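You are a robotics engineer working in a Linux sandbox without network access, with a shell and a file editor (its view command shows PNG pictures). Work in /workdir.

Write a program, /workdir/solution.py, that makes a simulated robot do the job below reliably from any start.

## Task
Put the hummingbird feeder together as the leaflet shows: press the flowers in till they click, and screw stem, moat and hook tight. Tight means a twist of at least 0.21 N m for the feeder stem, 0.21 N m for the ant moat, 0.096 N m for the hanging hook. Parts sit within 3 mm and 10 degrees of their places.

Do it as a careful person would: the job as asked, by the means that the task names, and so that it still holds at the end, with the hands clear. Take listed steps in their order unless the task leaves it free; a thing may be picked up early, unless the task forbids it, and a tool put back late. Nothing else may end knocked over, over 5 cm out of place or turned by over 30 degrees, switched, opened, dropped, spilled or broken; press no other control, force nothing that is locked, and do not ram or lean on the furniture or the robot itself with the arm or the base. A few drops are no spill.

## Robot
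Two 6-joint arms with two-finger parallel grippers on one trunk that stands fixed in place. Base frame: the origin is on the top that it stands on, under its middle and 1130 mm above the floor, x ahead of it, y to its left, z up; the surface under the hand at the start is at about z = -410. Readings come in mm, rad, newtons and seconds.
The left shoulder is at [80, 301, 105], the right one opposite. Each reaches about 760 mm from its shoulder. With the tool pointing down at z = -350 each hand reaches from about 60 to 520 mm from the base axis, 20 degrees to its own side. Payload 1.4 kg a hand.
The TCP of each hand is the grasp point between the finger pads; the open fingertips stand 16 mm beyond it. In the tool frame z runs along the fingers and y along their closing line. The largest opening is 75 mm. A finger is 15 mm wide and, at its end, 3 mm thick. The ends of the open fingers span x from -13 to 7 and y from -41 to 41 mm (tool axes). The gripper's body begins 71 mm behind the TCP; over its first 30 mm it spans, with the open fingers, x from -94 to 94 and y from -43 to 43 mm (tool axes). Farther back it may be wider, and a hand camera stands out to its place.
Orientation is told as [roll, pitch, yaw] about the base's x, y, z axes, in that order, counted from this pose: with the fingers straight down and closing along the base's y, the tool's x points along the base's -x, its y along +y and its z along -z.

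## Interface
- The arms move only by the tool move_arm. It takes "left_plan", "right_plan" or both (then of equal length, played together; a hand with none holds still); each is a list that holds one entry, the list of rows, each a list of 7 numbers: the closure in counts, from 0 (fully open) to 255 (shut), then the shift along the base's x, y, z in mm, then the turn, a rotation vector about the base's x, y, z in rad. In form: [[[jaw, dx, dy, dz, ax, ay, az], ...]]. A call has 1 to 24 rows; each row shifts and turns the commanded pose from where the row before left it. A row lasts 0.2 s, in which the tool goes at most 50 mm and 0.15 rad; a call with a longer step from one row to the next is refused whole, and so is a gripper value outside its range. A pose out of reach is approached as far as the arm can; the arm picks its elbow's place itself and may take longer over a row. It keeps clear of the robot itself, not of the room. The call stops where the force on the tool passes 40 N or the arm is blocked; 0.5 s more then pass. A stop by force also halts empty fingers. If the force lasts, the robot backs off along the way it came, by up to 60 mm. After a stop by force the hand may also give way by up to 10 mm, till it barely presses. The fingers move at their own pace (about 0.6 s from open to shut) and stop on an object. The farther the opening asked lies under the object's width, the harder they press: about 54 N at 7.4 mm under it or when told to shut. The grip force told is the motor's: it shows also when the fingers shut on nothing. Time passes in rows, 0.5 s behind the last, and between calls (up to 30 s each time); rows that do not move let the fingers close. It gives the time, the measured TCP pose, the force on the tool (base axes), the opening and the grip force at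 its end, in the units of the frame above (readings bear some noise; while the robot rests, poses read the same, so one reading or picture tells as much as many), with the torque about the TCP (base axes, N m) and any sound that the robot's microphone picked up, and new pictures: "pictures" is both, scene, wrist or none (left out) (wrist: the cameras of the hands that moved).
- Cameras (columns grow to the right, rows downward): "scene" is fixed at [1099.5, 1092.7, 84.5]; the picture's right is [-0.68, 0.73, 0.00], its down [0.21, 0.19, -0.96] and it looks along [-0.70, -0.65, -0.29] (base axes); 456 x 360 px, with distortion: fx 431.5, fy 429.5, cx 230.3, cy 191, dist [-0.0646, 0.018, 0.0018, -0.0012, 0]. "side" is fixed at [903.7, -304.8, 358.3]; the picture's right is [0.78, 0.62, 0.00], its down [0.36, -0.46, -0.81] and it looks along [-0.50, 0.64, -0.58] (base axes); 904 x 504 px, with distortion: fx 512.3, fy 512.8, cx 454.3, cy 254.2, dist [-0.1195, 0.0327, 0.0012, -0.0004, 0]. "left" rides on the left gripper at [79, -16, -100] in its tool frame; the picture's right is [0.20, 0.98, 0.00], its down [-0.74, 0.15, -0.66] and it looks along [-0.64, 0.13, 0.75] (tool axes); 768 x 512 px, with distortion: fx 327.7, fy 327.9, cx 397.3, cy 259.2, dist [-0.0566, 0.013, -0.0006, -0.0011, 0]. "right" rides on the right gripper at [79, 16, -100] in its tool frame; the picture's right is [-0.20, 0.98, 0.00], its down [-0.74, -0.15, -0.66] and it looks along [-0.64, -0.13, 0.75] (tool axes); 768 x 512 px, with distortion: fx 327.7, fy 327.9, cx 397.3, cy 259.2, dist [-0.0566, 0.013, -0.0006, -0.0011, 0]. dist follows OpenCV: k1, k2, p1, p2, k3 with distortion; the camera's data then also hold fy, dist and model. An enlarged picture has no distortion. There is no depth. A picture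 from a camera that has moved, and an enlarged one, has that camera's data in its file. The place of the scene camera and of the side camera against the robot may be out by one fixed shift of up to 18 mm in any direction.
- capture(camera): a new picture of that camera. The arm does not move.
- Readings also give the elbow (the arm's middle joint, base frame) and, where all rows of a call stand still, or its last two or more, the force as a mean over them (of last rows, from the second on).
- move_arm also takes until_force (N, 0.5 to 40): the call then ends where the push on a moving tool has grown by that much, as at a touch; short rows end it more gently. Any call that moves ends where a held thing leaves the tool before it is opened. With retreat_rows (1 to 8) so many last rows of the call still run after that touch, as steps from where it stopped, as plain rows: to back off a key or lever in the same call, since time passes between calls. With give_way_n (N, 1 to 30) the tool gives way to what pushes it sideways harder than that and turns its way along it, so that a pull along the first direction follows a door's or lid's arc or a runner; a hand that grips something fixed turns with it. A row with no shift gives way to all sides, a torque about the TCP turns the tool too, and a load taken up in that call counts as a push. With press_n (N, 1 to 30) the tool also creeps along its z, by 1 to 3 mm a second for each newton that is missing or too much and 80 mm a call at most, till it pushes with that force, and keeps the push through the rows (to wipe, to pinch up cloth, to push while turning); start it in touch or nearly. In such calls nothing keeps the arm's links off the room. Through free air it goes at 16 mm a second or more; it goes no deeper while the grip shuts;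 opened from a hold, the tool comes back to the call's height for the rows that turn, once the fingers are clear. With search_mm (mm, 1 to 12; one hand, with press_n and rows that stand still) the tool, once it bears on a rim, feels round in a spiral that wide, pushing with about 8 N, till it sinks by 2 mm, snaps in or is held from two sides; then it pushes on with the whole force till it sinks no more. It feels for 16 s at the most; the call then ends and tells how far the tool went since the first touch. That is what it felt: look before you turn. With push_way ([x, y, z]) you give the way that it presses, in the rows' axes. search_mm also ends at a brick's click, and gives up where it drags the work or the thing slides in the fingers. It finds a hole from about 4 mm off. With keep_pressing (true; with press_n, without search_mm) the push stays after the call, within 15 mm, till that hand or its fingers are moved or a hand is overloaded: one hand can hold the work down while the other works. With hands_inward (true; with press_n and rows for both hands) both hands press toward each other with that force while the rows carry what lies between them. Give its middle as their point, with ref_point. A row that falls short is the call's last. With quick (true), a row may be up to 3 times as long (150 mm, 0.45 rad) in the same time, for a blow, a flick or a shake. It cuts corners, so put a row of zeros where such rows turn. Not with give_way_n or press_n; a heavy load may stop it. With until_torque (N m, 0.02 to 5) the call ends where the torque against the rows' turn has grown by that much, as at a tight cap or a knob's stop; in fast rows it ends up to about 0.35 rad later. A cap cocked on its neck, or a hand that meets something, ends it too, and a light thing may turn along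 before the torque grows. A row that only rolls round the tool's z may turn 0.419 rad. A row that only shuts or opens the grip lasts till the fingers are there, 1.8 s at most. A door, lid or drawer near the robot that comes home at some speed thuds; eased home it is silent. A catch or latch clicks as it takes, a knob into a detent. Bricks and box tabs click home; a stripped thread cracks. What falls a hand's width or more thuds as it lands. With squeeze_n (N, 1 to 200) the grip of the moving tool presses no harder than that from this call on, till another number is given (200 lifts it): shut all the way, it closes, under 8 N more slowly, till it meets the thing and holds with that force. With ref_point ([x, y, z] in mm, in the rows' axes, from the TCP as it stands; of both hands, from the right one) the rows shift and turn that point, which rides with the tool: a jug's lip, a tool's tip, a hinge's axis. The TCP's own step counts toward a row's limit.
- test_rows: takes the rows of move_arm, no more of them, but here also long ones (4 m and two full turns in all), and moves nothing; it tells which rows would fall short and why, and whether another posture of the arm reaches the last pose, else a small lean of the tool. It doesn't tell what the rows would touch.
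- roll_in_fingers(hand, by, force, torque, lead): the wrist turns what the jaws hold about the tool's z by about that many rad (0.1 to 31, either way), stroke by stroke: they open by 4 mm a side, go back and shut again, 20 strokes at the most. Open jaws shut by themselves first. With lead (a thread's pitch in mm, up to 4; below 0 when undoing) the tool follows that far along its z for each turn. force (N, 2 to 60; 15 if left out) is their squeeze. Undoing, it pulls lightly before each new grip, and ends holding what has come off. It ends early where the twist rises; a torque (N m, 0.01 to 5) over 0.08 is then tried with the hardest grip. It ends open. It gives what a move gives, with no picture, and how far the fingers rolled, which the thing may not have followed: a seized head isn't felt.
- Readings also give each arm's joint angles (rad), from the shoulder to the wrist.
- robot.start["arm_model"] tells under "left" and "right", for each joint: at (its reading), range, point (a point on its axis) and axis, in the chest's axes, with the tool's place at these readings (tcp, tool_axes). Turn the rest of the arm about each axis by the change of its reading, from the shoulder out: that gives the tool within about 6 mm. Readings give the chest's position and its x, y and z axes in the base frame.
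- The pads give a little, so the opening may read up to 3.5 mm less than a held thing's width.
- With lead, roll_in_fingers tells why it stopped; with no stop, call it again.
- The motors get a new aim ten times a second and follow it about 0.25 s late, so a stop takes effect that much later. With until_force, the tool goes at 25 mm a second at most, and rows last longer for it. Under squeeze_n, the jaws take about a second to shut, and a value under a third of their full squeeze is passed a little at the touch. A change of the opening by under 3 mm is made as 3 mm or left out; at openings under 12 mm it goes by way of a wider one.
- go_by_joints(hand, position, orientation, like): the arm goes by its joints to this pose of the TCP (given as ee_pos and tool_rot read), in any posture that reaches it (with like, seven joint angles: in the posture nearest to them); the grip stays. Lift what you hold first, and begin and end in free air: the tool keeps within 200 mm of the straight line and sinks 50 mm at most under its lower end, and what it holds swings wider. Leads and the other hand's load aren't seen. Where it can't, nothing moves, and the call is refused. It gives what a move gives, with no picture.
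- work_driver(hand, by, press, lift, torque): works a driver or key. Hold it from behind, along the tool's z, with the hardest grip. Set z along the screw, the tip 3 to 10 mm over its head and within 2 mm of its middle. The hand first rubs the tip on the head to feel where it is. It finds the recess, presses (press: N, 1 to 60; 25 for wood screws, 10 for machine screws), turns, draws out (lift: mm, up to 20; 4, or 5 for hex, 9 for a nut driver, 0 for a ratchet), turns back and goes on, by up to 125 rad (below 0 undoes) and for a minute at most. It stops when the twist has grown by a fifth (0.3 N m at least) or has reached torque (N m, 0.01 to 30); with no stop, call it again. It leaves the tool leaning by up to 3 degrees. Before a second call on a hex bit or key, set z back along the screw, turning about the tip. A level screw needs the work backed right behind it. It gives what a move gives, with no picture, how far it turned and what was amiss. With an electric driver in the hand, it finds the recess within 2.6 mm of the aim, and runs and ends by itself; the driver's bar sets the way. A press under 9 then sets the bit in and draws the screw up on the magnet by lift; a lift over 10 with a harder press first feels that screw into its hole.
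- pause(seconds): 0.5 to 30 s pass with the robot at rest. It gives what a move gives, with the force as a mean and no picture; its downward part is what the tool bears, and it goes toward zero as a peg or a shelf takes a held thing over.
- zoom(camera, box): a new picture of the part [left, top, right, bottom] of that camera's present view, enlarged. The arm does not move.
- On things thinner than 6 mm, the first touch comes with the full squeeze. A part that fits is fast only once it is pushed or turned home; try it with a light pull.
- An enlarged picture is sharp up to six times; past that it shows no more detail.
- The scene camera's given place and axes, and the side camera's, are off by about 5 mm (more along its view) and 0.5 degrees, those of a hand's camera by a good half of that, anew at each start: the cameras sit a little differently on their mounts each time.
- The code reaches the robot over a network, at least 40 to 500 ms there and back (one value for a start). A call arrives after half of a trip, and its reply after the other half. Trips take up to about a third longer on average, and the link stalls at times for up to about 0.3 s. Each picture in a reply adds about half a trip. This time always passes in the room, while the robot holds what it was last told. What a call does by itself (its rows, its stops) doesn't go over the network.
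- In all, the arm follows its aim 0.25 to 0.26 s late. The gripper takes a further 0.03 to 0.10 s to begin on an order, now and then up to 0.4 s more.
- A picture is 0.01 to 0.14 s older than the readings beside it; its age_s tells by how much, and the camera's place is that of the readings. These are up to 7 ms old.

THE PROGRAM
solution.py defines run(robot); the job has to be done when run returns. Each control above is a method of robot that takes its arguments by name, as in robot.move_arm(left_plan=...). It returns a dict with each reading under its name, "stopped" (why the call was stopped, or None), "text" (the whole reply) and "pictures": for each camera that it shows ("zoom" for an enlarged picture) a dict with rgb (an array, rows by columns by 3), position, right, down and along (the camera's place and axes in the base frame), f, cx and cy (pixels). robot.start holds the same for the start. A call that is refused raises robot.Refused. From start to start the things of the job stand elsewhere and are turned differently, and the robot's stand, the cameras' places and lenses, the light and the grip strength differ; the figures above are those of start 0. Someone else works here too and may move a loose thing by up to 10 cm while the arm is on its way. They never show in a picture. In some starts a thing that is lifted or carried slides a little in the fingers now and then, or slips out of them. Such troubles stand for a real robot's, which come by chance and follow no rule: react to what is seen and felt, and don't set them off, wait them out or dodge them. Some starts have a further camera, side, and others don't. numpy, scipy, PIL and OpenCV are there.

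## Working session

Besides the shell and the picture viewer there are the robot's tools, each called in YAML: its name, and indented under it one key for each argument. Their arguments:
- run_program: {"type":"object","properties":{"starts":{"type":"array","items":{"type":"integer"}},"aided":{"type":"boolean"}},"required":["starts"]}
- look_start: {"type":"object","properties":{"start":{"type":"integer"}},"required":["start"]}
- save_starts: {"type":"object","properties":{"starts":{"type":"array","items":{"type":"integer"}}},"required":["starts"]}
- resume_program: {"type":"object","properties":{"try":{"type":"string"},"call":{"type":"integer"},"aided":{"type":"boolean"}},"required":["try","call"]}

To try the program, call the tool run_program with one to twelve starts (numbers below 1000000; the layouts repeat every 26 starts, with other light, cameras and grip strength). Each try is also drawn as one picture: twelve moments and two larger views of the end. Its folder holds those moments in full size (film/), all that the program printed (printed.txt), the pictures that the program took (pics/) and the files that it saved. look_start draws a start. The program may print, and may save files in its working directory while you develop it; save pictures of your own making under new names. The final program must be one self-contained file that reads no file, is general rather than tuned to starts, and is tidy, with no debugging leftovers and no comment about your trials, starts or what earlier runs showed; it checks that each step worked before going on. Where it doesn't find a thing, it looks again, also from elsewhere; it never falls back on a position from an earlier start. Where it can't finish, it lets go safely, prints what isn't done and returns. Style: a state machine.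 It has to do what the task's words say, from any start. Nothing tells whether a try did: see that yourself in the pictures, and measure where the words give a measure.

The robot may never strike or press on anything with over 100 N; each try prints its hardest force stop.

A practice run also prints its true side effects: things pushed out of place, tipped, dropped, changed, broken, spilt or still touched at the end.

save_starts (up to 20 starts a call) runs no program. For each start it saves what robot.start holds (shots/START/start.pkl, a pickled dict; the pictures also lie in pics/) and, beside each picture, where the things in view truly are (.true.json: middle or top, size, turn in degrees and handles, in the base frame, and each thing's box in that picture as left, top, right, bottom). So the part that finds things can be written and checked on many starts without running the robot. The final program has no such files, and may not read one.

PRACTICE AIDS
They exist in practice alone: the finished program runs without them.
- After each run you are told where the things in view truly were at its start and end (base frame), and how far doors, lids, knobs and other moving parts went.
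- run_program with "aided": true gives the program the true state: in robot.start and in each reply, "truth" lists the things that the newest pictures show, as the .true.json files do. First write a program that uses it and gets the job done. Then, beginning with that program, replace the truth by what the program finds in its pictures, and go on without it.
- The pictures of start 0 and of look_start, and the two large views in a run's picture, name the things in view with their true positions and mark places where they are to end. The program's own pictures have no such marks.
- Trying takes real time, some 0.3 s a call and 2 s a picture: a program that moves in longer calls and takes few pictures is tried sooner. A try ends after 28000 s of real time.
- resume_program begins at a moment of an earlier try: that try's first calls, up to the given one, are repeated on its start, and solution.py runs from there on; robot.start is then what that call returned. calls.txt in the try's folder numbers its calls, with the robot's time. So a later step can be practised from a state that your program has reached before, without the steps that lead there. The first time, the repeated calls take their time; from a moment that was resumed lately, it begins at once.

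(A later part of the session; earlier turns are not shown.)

```bash
cd /workdir; md5sum solution.py dev/final.py; wc -l solution.py
```

```text
894ac6c06fc8102d18452b7686557694  solution.py
894ac6c06fc8102d18452b7686557694  dev/final.py
2182 solution.py
```

run_program:
  starts: [336,337,338,339,340,341,342,343,344,345]

```text
start 336: the program ran to its end; ended at 1888 s after 944 calls; force stops 0; side effects: none; picture: runs/041_start336/film.png
truly, at the start (base frame, mm): nectar dish middle [333.0, 301.0, -379.0], turned 93.0 degrees; perch ring middle [277.0, 100.0, -404.0], turned 90.0 degrees; insect guard middle [492.0, 137.0, -402.0], turned 116.0 degrees; feeder cover middle [265.0, 483.0, -398.0], turned 112.0 degrees; sun shade middle [353.0, 686.0, -393.0], turned 82.0 degrees; flower port middle [450.0, 456.0, -394.0], turned 78.0 degrees; flower port middle [458.0, 491.0, -394.0], turned 78.0 degrees; flower port middle [466.0, 526.0, -394.0], turned 78.0 degrees; flower port middle [411.0, 464.0, -394.0], turned 78.0 degrees; flower port middle [419.0, 499.0, -394.0], turned 78.0 degrees; flower port middle [427.0, 535.0, -394.0], turned 78.0 degrees; feeder stem middle [550.0, 261.0, -361.0], turned 106.0 degrees; ant moat middle [452.0, 22.0, -390.0], turned 104.0 degrees; hanging hook middle [543.0, 374.0, -381.0], turned 111.0 degrees
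truly, at the end (base frame, mm): nectar dish middle [338.0, 303.0, -379.0], turned 82.0 degrees; perch ring middle [338.0, 303.0, -386.0], turned 72.0 degrees; insect guard middle [339.0, 303.0, -392.0], turned -128.0 degrees; feeder cover middle [338.0, 303.0, -370.0], turned 61.0 degrees; sun shade middle [339.0, 303.0, -288.0], turned 122.0 degrees; flower port middle [317.0, 337.0, -370.0], turned 52.0 degrees; flower port middle [298.0, 302.0, -370.0], turned 3.0 degrees; flower port middle [319.0, 268.0, -370.0], turned 36.0 degrees; flower port middle [358.0, 269.0, -370.0], turned 24.0 degrees; flower port middle [378.0, 304.0, -370.0], turned 30.0 degrees; flower port middle [357.0, 338.0, -370.0], turned 36.0 degrees; feeder stem middle [338.0, 303.0, -310.0], turned -18.0 degrees; ant moat middle [338.0, 303.0, -252.0], turned 110.0 degrees; hanging hook middle [338.0, 303.0, -213.0], turned 170.0 degrees; leaflet middle [51.0, 370.0, -277.0], turned 88.0 degrees
The feeder is put together.

start 337: the program ran to its end; ended at 1990 s after 965 calls; force stops 0; side effects: none; picture: runs/041_start337/film.png
truly, at the start (base frame, mm): nectar dish middle [320.0, 328.0, -379.0], turned 69.0 degrees; perch ring middle [288.0, 55.0, -404.0], turned 95.0 degrees; insect guard middle [507.0, 180.0, -402.0], turned 96.0 degrees; feeder cover middle [287.0, 529.0, -398.0], turned 78.0 degrees; sun shade middle [337.0, 738.0, -393.0], turned 78.0 degrees; flower port middle [474.0, 478.0, -394.0], turned 95.0 degrees; flower port middle [471.0, 514.0, -394.0], turned 95.0 degrees; flower port middle [467.0, 550.0, -394.0], turned 95.0 degrees; flower port middle [434.0, 475.0, -394.0], turned 95.0 degrees; flower port middle [431.0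, 510.0, -394.0], turned 95.0 degrees; flower port middle [428.0, 546.0, -394.0], turned 95.0 degrees; feeder stem middle [473.0, 293.0, -361.0], turned 117.0 degrees; ant moat middle [467.0, 35.0, -390.0], turned 59.0 degrees; hanging hook middle [454.0, 398.0, -381.0], turned 93.0 degrees
truly, at the end (base frame, mm): nectar dish middle [331.0, 334.0, -379.0], turned 57.0 degrees; perch ring middle [331.0, 335.0, -386.0], turned 118.0 degrees; insect guard middle [331.0, 334.0, -392.0], turned 104.0 degrees; feeder cover middle [331.0, 334.0, -370.0], turned 27.0 degrees; sun shade middle [331.0, 335.0, -288.0], turned 12.0 degrees; flower port middle [329.0, 294.0, -370.0], turned 75.0 degrees; flower port middle [295.0, 316.0, -370.0], turned 128.0 degrees; flower port middle [297.0, 356.0, -370.0], turned 51.0 degrees; flower port middle [333.0, 374.0, -370.0], turned 91.0 degrees; flower port middle [367.0, 352.0, -370.0], turned 51.0 degrees; flower port middle [365.0, 312.0, -370.0], turned 43.0 degrees; feeder stem middle [331.0, 334.0, -310.0], turned 98.0 degrees; ant moat middle [331.0, 334.0, -252.0], turned 69.0 degrees; hanging hook middle [331.0, 334.0, -213.0], turned 178.0 degrees; leaflet middle [53.0, 394.0, -277.0], turned 79.0 degrees
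The feeder is put together.

start 338: the program ran to its end; ended at 2052 s after 1000 calls; force stops 0; side effects: none; picture: runs/041_start338/film.png
truly, at the start (base frame, mm): nectar dish middle [343.0, 367.0, -379.0], turned 89.0 degrees; perch ring middle [258.0, 118.0, -404.0], turned 116.0 degrees; insect guard middle [495.0, 176.0, -402.0], turned 92.0 degrees; feeder cover middle [308.0, 529.0, -398.0], turned 86.0 degrees; sun shade middle [368.0, 720.0, -393.0], turned 60.0 degrees; flower port middle [476.0, 516.0, -394.0], turned 97.0 degrees; flower port middle [471.0, 552.0, -394.0], turned 97.0 degrees; flower port middle [466.0, 587.0, -394.0], turned 97.0 degrees; flower port middle [436.0, 511.0, -394.0], turned 97.0 degrees; flower port middle [431.0, 546.0, -394.0], turned 97.0 degrees; flower port middle [427.0, 582.0, -394.0], turned 97.0 degrees; feeder stem middle [470.0, 305.0, -361.0], turned 86.0 degrees; ant moat middle [458.0, 17.0, -390.0], turned 87.0 degrees; hanging hook middle [521.0, 389.0, -381.0], turned 82.0 degrees
truly, at the end (base frame, mm): nectar dish middle [349.0, 372.0, -379.0], turned 76.0 degrees; perch ring middle [349.0, 373.0, -386.0], turned 175.0 degrees; insect guard middle [350.0, 372.0, -392.0], turned 106.0 degrees; feeder cover middle [350.0, 372.0, -370.0], turned 44.0 degrees; sun shade middle [350.0, 372.0, -288.0], turned 5.0 degrees; flower port middle [360.0, 333.0, -370.0], turned 96.0 degrees; flower port middle [321.0, 344.0, -370.0], turned 118.0 degrees; flower port middle [311.0, 383.0, -370.0], turned 19.0 degrees; flower port middle [340.0, 411.0, -370.0], turned 96.0 degrees; flower port middle [379.0, 400.0, -370.0], turned 146.0 degrees; flower port middle [388.0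, 361.0, -370.0], turned 51.0 degrees; feeder stem middle [349.0, 372.0, -310.0], turned 67.0 degrees; ant moat middle [349.0, 372.0, -252.0], turned 103.0 degrees; hanging hook middle [350.0, 372.0, -213.0], turned 2.0 degrees
The feeder is put together.

start 339: the program ran to its end; ended at 1918 s after 1003 calls; force stops 0; side effects: none; picture: runs/041_start339/film.png
truly, at the start (base frame, mm): nectar dish middle [331.0, 313.0, -379.0], turned 88.0 degrees; perch ring middle [312.0, 88.0, -404.0], turned 92.0 degrees; insect guard middle [488.0, 125.0, -402.0], turned 91.0 degrees; feeder cover middle [284.0, 517.0, -398.0], turned 99.0 degrees; sun shade middle [460.0, 689.0, -393.0], turned 77.0 degrees; flower port middle [450.0, 458.0, -394.0], turned 99.0 degrees; flower port middle [444.0, 494.0, -394.0], turned 99.0 degrees; flower port middle [438.0, 529.0, -394.0], turned 99.0 degrees; flower port middle [410.0, 452.0, -394.0], turned 99.0 degrees; flower port middle [404.0, 487.0, -394.0], turned 99.0 degrees; flower port middle [398.0, 523.0, -394.0], turned 99.0 degrees; feeder stem middle [551.0, 284.0, -361.0], turned 57.0 degrees; ant moat middle [452.0, 2.0, -390.0], turned 75.0 degrees; hanging hook middle [516.0, 375.0, -381.0], turned 86.0 degrees
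truly, at the end (base frame, mm): nectar dish middle [332.0, 312.0, -379.0], turned 77.0 degrees; perch ring middle [332.0, 312.0, -386.0], turned 107.0 degrees; insect guard middle [332.0, 312.0, -392.0], turned 0.0 degrees; feeder cover middle [332.0, 312.0, -370.0], turned 46.0 degrees; sun shade middle [333.0, 312.0, -288.0], turned 21.0 degrees; flower port middle [304.0, 283.0, -370.0], turned 73.0 degrees; flower port middle [293.0, 322.0, -370.0], turned 119.0 degrees; flower port middle [321.0, 351.0, -370.0], turned 124.0 degrees; flower port middle [360.0, 341.0, -370.0], turned 100.0 degrees; flower port middle [371.0, 302.0, -370.0], turned 115.0 degrees; flower port middle [343.0, 274.0, -370.0], turned 77.0 degrees; feeder stem middle [332.0, 312.0, -310.0], turned -70.0 degrees; ant moat middle [332.0, 312.0, -252.0], turned 86.0 degrees; hanging hook middle [333.0, 312.0, -213.0], turned -8.0 degrees; leaflet middle [91.0, 304.0, -277.0], turned 89.0 degrees
The feeder is put together.

start 340: the program ran to its end; ended at 1980 s after 1030 calls; force stops 0; side effects: none; picture: runs/041_start340/film.png
truly, at the start (base frame, mm): nectar dish middle [334.0, 354.0, -379.0], turned 85.0 degrees; perch ring middle [257.0, 88.0, -404.0], turned 72.0 degrees; insect guard middle [478.0, 195.0, -402.0], turned 102.0 degrees; feeder cover middle [308.0, 530.0, -398.0], turned 96.0 degrees; sun shade middle [303.0, 741.0, -393.0], turned 100.0 degrees; flower port middle [488.0, 494.0, -394.0], turned 72.0 degrees; flower port middle [499.0, 528.0, -394.0], turned 72.0 degrees; flower port middle [510.0, 562.0, -394.0], turned 72.0 degrees; flower port middle [450.0, 506.0, -394.0], turned 72.0 degrees; flower port middle [461.0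, 540.0, -394.0], turned 72.0 degrees; flower port middle [472.0, 575.0, -394.0], turned 72.0 degrees; feeder stem middle [453.0, 336.0, -361.0], turned 76.0 degrees; ant moat middle [473.0, -2.0, -390.0], turned 123.0 degrees; hanging hook middle [510.0, 330.0, -381.0], turned 83.0 degrees
truly, at the end (base frame, mm): nectar dish middle [337.0, 361.0, -379.0], turned 74.0 degrees; perch ring middle [337.0, 362.0, -386.0], turned 121.0 degrees; insect guard middle [337.0, 361.0, -392.0], turned 116.0 degrees; feeder cover middle [336.0, 362.0, -370.0], turned 54.0 degrees; sun shade middle [337.0, 361.0, -288.0], turned 35.0 degrees; flower port middle [320.0, 398.0, -370.0], turned 61.0 degrees; flower port middle [297.0, 366.0, -370.0], turned 16.0 degrees; flower port middle [313.0, 329.0, -370.0], turned 47.0 degrees; flower port middle [353.0, 325.0, -370.0], turned -20.0 degrees; flower port middle [376.0, 357.0, -370.0], turned 55.0 degrees; flower port middle [360.0, 394.0, -370.0], turned 75.0 degrees; feeder stem middle [337.0, 361.0, -310.0], turned 56.0 degrees; ant moat middle [337.0, 361.0, -252.0], turned 142.0 degrees; hanging hook middle [337.0, 361.0, -213.0], turned 3.0 degrees
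The feeder is put together.

start 341: the program ran to its end; ended at 2045 s after 1031 calls; force stops 0; side effects: none; picture: runs/041_start341/film.png
truly, at the start (base frame, mm): nectar dish middle [312.0, 325.0, -379.0], turned 83.0 degrees; perch ring middle [289.0, 49.0, -404.0], turned 119.0 degrees; insect guard middle [494.0, 123.0, -402.0], turned 101.0 degrees; feeder cover middle [291.0, 537.0, -398.0], turned 81.0 degrees; sun shade middle [365.0, 737.0, -393.0], turned 113.0 degrees; flower port middle [477.0, 484.0, -394.0], turned 95.0 degrees; flower port middle [474.0, 520.0, -394.0], turned 95.0 degrees; flower port middle [471.0, 556.0, -394.0], turned 95.0 degrees; flower port middle [438.0, 480.0, -394.0], turned 95.0 degrees; flower port middle [434.0, 516.0, -394.0], turned 95.0 degrees; flower port middle [431.0, 552.0, -394.0], turned 95.0 degrees; feeder stem middle [430.0, 266.0, -361.0], turned 57.0 degrees; ant moat middle [512.0, 7.0, -390.0], turned 89.0 degrees; hanging hook middle [454.0, 343.0, -381.0], turned 85.0 degrees
truly, at the end (base frame, mm): nectar dish middle [322.0, 331.0, -379.0], turned 71.0 degrees; perch ring middle [322.0, 332.0, -386.0], turned -156.0 degrees; insect guard middle [322.0, 331.0, -392.0], turned 117.0 degrees; feeder cover middle [322.0, 331.0, -370.0], turned 30.0 degrees; sun shade middle [322.0, 331.0, -288.0], turned 66.0 degrees; flower port middle [287.0, 311.0, -370.0], turned 113.0 degrees; flower port middle [287.0, 351.0, -370.0], turned 90.0 degrees; flower port middle [322.0, 371.0, -370.0], turned 56.0 degrees; flower port middle [357.0, 311.0, -370.0], turned 8.0 degrees; flower port middle [322.0, 291.0, -370.0], turned 75.0 degrees; flower port middle [357.0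, 351.0, -370.0], turned -21.0 degrees; feeder stem middle [322.0, 331.0, -310.0], turned 40.0 degrees; ant moat middle [322.0, 331.0, -252.0], turned 100.0 degrees; hanging hook middle [322.0, 331.0, -213.0], turned -1.0 degrees; leaflet middle [62.0, 406.0, -277.0], turned 86.0 degrees
The feeder is put together.

start 342: the program ran to its end; ended at 2018 s after 1083 calls; force stops 0; side effects: none; picture: runs/041_start342/film.png
truly, at the start (base frame, mm): nectar dish middle [379.0, 326.0, -379.0], turned 100.0 degrees; perch ring middle [291.0, 52.0, -404.0], turned 74.0 degrees; insect guard middle [498.0, 129.0, -402.0], turned 98.0 degrees; feeder cover middle [276.0, 516.0, -398.0], turned 94.0 degrees; sun shade middle [311.0, 733.0, -393.0], turned 58.0 degrees; flower port middle [474.0, 456.0, -394.0], turned 52.0 degrees; flower port middle [496.0, 485.0, -394.0], turned 52.0 degrees; flower port middle [518.0, 513.0, -394.0], turned 52.0 degrees; flower port middle [442.0, 481.0, -394.0], turned 52.0 degrees; flower port middle [464.0, 509.0, -394.0], turned 52.0 degrees; flower port middle [486.0, 538.0, -394.0], turned 52.0 degrees; feeder stem middle [485.0, 263.0, -361.0], turned 95.0 degrees; ant moat middle [475.0, -16.0, -390.0], turned 78.0 degrees; hanging hook middle [520.0, 321.0, -381.0], turned 112.0 degrees
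truly, at the end (base frame, mm): nectar dish middle [388.0, 332.0, -379.0], turned 88.0 degrees; perch ring middle [388.0, 332.0, -386.0], turned 112.0 degrees; insect guard middle [388.0, 332.0, -392.0], turned 112.0 degrees; feeder cover middle [389.0, 332.0, -370.0], turned 41.0 degrees; sun shade middle [388.0, 332.0, -288.0], turned -4.0 degrees; flower port middle [419.0, 359.0, -370.0], turned 30.0 degrees; flower port middle [351.0, 345.0, -370.0], turned 12.0 degrees; flower port middle [359.0, 306.0, -370.0], turned 18.0 degrees; flower port middle [397.0, 293.0, -370.0], turned 18.0 degrees; flower port middle [427.0, 319.0, -370.0], turned 9.0 degrees; flower port middle [381.0, 371.0, -370.0], turned 55.0 degrees; feeder stem middle [388.0, 332.0, -310.0], turned 78.0 degrees; ant moat middle [388.0, 332.0, -252.0], turned 94.0 degrees; hanging hook middle [388.0, 332.0, -213.0], turned 176.0 degrees
The feeder is put together.

start 343: the program ran to its end; ended at 1779 s after 979 calls; force stops 0; side effects: none; picture: runs/041_start343/film.png
truly, at the start (base frame, mm): nectar dish middle [345.0, 305.0, -379.0], turned 104.0 degrees; perch ring middle [290.0, 47.0, -404.0], turned 107.0 degrees; insect guard middle [492.0, 154.0, -402.0], turned 87.0 degrees; feeder cover middle [294.0, 485.0, -398.0], turned 90.0 degrees; sun shade middle [355.0, 690.0, -393.0], turned 112.0 degrees; flower port middle [499.0, 469.0, -394.0], turned 115.0 degrees; flower port middle [483.0, 501.0, -394.0], turned 115.0 degrees; flower port middle [468.0, 534.0, -394.0], turned 115.0 degrees; flower port middle [462.0, 452.0, -394.0], turned 115.0 degrees; flower port middle [447.0, 484.0, -394.0], turned 115.0 degrees; flower port middle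 [432.0, 517.0, -394.0], turned 115.0 degrees; feeder stem middle [498.0, 262.0, -361.0], turned 61.0 degrees; ant moat middle [520.0, 45.0, -390.0], turned 95.0 degrees; hanging hook middle [502.0, 327.0, -381.0], turned 129.0 degrees
truly, at the end (base frame, mm): nectar dish middle [341.0, 311.0, -379.0], turned 92.0 degrees; perch ring middle [342.0, 311.0, -386.0], turned 171.0 degrees; insect guard middle [341.0, 312.0, -392.0], turned 96.0 degrees; feeder cover middle [341.0, 312.0, -370.0], turned 37.0 degrees; sun shade middle [341.0, 311.0, -288.0], turned 150.0 degrees; flower port middle [346.0, 272.0, -370.0], turned 85.0 degrees; flower port middle [309.0, 288.0, -370.0], turned 123.0 degrees; flower port middle [304.0, 327.0, -370.0], turned 117.0 degrees; flower port middle [336.0, 351.0, -370.0], turned 88.0 degrees; flower port middle [373.0, 335.0, -370.0], turned 137.0 degrees; flower port middle [378.0, 296.0, -370.0], turned 113.0 degrees; feeder stem middle [341.0, 311.0, -310.0], turned 40.0 degrees; ant moat middle [341.0, 311.0, -252.0], turned 17.0 degrees; hanging hook middle [341.0, 311.0, -213.0], turned 173.0 degrees; leaflet middle [77.0, 415.0, -277.0], turned 99.0 degrees
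The feeder is put together.

start 344: the program ran to its end; ended at 2097 s after 1031 calls; force stops 0; side effects: none; picture: runs/041_start344/film.png
truly, at the start (base frame, mm): nectar dish middle [369.0, 357.0, -379.0], turned 74.0 degrees; perch ring middle [262.0, 116.0, -404.0], turned 85.0 degrees; insect guard middle [505.0, 161.0, -402.0], turned 84.0 degrees; feeder cover middle [286.0, 524.0, -398.0], turned 93.0 degrees; sun shade middle [452.0, 697.0, -393.0], turned 93.0 degrees; flower port middle [498.0, 496.0, -394.0], turned 108.0 degrees; flower port middle [487.0, 530.0, -394.0], turned 108.0 degrees; flower port middle [475.0, 564.0, -394.0], turned 108.0 degrees; flower port middle [460.0, 484.0, -394.0], turned 108.0 degrees; flower port middle [449.0, 518.0, -394.0], turned 108.0 degrees; flower port middle [437.0, 552.0, -394.0], turned 108.0 degrees; feeder stem middle [531.0, 256.0, -361.0], turned 64.0 degrees; ant moat middle [422.0, 16.0, -390.0], turned 110.0 degrees; hanging hook middle [549.0, 351.0, -381.0], turned 72.0 degrees
truly, at the end (base frame, mm): nectar dish middle [369.0, 360.0, -379.0], turned 62.0 degrees; perch ring middle [369.0, 359.0, -386.0], turned 105.0 degrees; insect guard middle [369.0, 360.0, -392.0], turned 99.0 degrees; feeder cover middle [369.0, 360.0, -370.0], turned 46.0 degrees; sun shade middle [369.0, 360.0, -288.0], turned 44.0 degrees; flower port middle [341.0, 331.0, -370.0], turned 80.0 degrees; flower port middle [330.0, 369.0, -370.0], turned 122.0 degrees; flower port middle [358.0, 398.0, -370.0], turned 129.0 degrees; flower port middle [397.0, 388.0, -370.0], turned 106.0 degrees; flower port middle [408.0, 350.0, -370.0], turned 123.0 degrees; flower port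 middle [380.0, 321.0, -370.0], turned 130.0 degrees; feeder stem middle [369.0, 360.0, -310.0], turned 127.0 degrees; ant moat middle [369.0, 360.0, -252.0], turned -126.0 degrees; hanging hook middle [369.0, 360.0, -213.0], turned -2.0 degrees
The feeder is put together.

start 345: the program ran to its end; ended at 1856 s after 1008 calls; force stops 0; side effects: none; picture: runs/041_start345/film.png
truly, at the start (base frame, mm): nectar dish middle [367.0, 301.0, -379.0], turned 92.0 degrees; perch ring middle [270.0, 55.0, -404.0], turned 84.0 degrees; insect guard middle [472.0, 120.0, -402.0], turned 90.0 degrees; feeder cover middle [299.0, 517.0, -398.0], turned 105.0 degrees; sun shade middle [319.0, 744.0, -393.0], turned 87.0 degrees; flower port middle [515.0, 484.0, -394.0], turned 105.0 degrees; flower port middle [506.0, 519.0, -394.0], turned 105.0 degrees; flower port middle [497.0, 554.0, -394.0], turned 105.0 degrees; flower port middle [477.0, 474.0, -394.0], turned 105.0 degrees; flower port middle [467.0, 508.0, -394.0], turned 105.0 degrees; flower port middle [458.0, 543.0, -394.0], turned 105.0 degrees; feeder stem middle [482.0, 257.0, -361.0], turned 69.0 degrees; ant moat middle [521.0, 25.0, -390.0], turned 93.0 degrees; hanging hook middle [495.0, 336.0, -381.0], turned 87.0 degrees
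truly, at the end (base frame, mm): nectar dish middle [370.0, 307.0, -379.0], turned 81.0 degrees; perch ring middle [370.0, 307.0, -386.0], turned 107.0 degrees; insect guard middle [370.0, 307.0, -392.0], turned 102.0 degrees; feeder cover middle [370.0, 307.0, -370.0], turned 52.0 degrees; sun shade middle [370.0, 307.0, -288.0], turned 13.0 degrees; flower port middle [345.0, 276.0, -370.0], turned 73.0 degrees; flower port middle [330.0, 313.0, -370.0], turned 115.0 degrees; flower port middle [355.0, 344.0, -370.0], turned 86.0 degrees; flower port middle [394.0, 339.0, -370.0], turned 116.0 degrees; flower port middle [409.0, 302.0, -370.0], turned 115.0 degrees; flower port middle [384.0, 270.0, -370.0], turned 77.0 degrees; feeder stem middle [370.0, 307.0, -310.0], turned 48.0 degrees; ant moat middle [370.0, 307.0, -252.0], turned 5.0 degrees; hanging hook middle [369.0, 307.0, -213.0], turned 173.0 degrees; leaflet middle [86.0, 414.0, -277.0], turned 87.0 degrees
The feeder is put together.
```

```bash
cd /workdir; md5sum solution.py; ls runs/041_start336; head -c 1500 runs/041_start336/calls.txt; echo; for s in 336 337 338 339 340 341 342 343 344 345; do echo "$s: clicks $(grep -ci click runs/041_start$s/calls.txt) left-the-tool $(grep -ciE 'left the|leaves the|slipp' runs/041_start$s/calls.txt) thud $(grep -ci thud runs/041_start$s/calls.txt) crack $(grep -ci crack runs/041_start$s/calls.txt)"; done
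```

```text
894ac6c06fc8102d18452b7686557694  solution.py
calls.txt
film
film.png
pics
printed.txt
solution.py
1 2.5 s move_arm
2 5.9 s move_arm
3 6.1 s capture
4 7.7 s move_arm
5 7.9 s zoom
6 9.3 s move_arm
7 9.5 s zoom
8 10.9 s move_arm
9 11.2 s zoom
10 15.5 s move_arm
11 15.8 s capture
12 19.9 s move_arm
13 20.1 s capture
14 25.9 s move_arm
15 28.4 s move_arm
16 28.7 s capture
17 32.6 s move_arm
18 32.9 s capture
19 36.8 s move_arm
20 37.0 s capture
21 39.8 s move_arm
22 40.0 s capture
23 45.7 s move_arm
24 46.0 s capture
25 49.3 s move_arm
26 49.5 s capture
27 54.1 s move_arm
28 54.3 s capture
29 57.1 s move_arm
30 57.3 s capture
31 58.8 s move_arm
32 59.1 s zoom
33 60.5 s move_arm
34 60.7 s zoom
35 62.1 s move_arm
36 62.3 s zoom
37 65.9 s move_arm
38 66.2 s capture
39 68.7 s move_arm
40 68.9 s capture
41 71.8 s move_arm
42 72.1 s capture
43 75.2 s move_arm
44 75.5 s capture
45 78.0 s move_arm
46 78.2 s capture
47 109.7 s move_arm
48 115.4 s move_arm
49 117.5 s move_arm
50 120.1 s move_arm
51 120.4 s capture
52 124.2 s move_arm
53 126.8 s move_arm
54 127.0 s capture
55 129.8 s move_arm
56 131.4 s move_arm
57 133.5 s move_arm
58 134.9 s move_arm
59 136.9 s move_arm
60 137.2 s capture
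61 141.3 s move_arm
62 143.9 s move_arm
63 144.1 s capture
64 147.6 s move_arm
65 147.9 s capture
66 150.7 s move_arm
67 153.3 s move_arm
68 155.8 s move_arm
69 157.4 s move_arm
70 158.8 s move_arm
71 160.2 s move_arm
72 161.5 s move_arm
73 162.9 s move_arm
74 164.3 s move_arm
75 165.4 s move_arm
76 166.6 s move_arm
77 168.6 s move_arm
78 168.8 s capture
79 170.2 s move_arm
80 176.1 s move_arm
81 177.4
336: clicks 0 left-the-tool 0 thud 0 crack 0
337: clicks 0 left-the-tool 0 thud 0 crack 0
338: clicks 0 left-the-tool 0 thud 0 crack 0
339: clicks 0 left-the-tool 0 thud 0 crack 0
340: clicks 0 left-the-tool 0 thud 0 crack 0
341: clicks 0 left-the-tool 0 thud 0 crack 0
342: clicks 0 left-the-tool 0 thud 0 crack 0
343: clicks 0 left-the-tool 0 thud 0 crack 0
344: clicks 0 left-the-tool 0 thud 0 crack 0
345: clicks 0 left-the-tool 0 thud 0 crack 0
```

View /workdir/runs/041_start345/film.png

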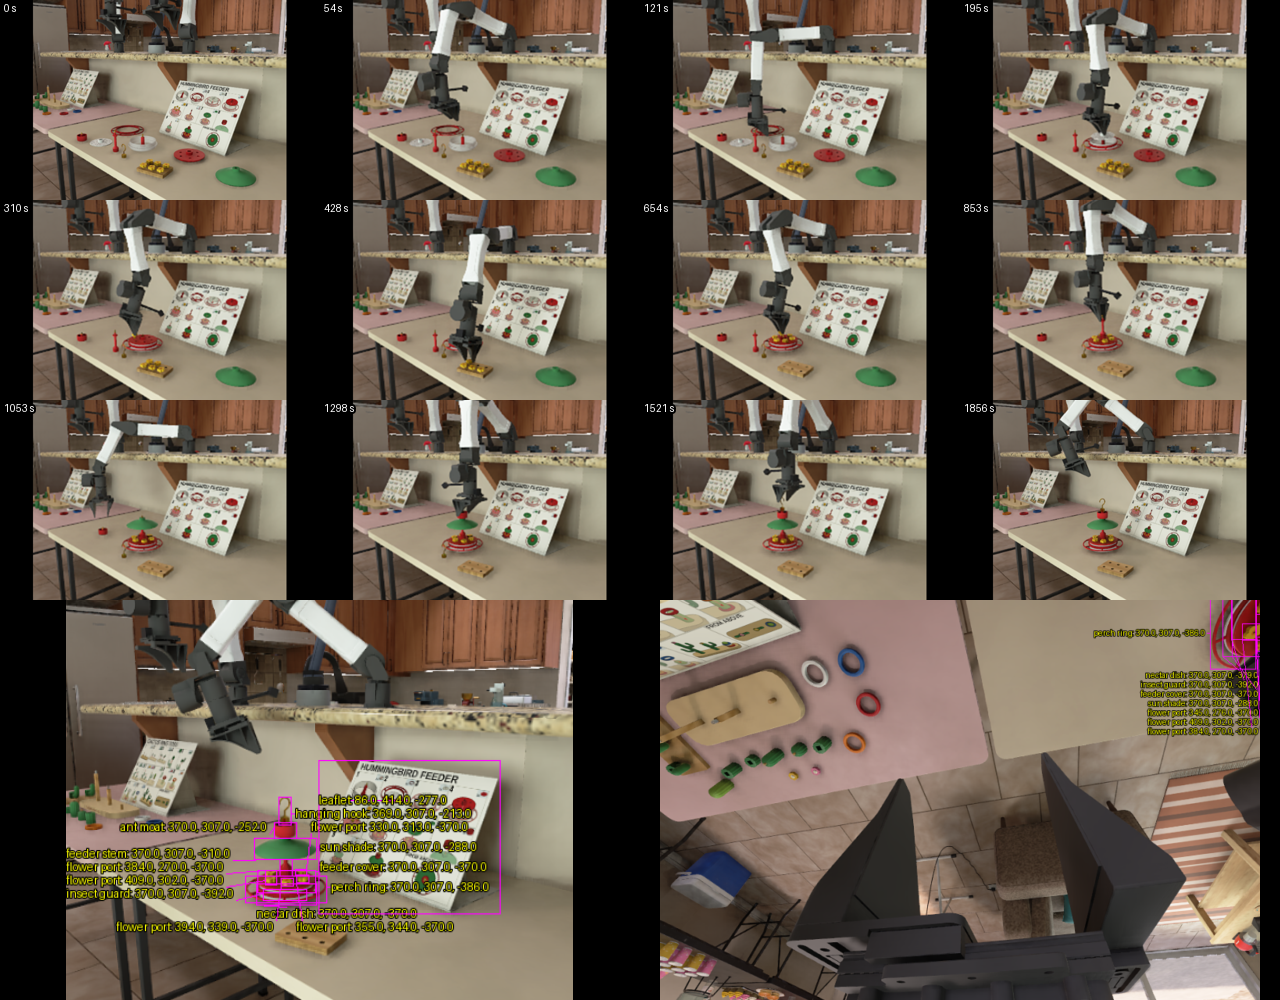

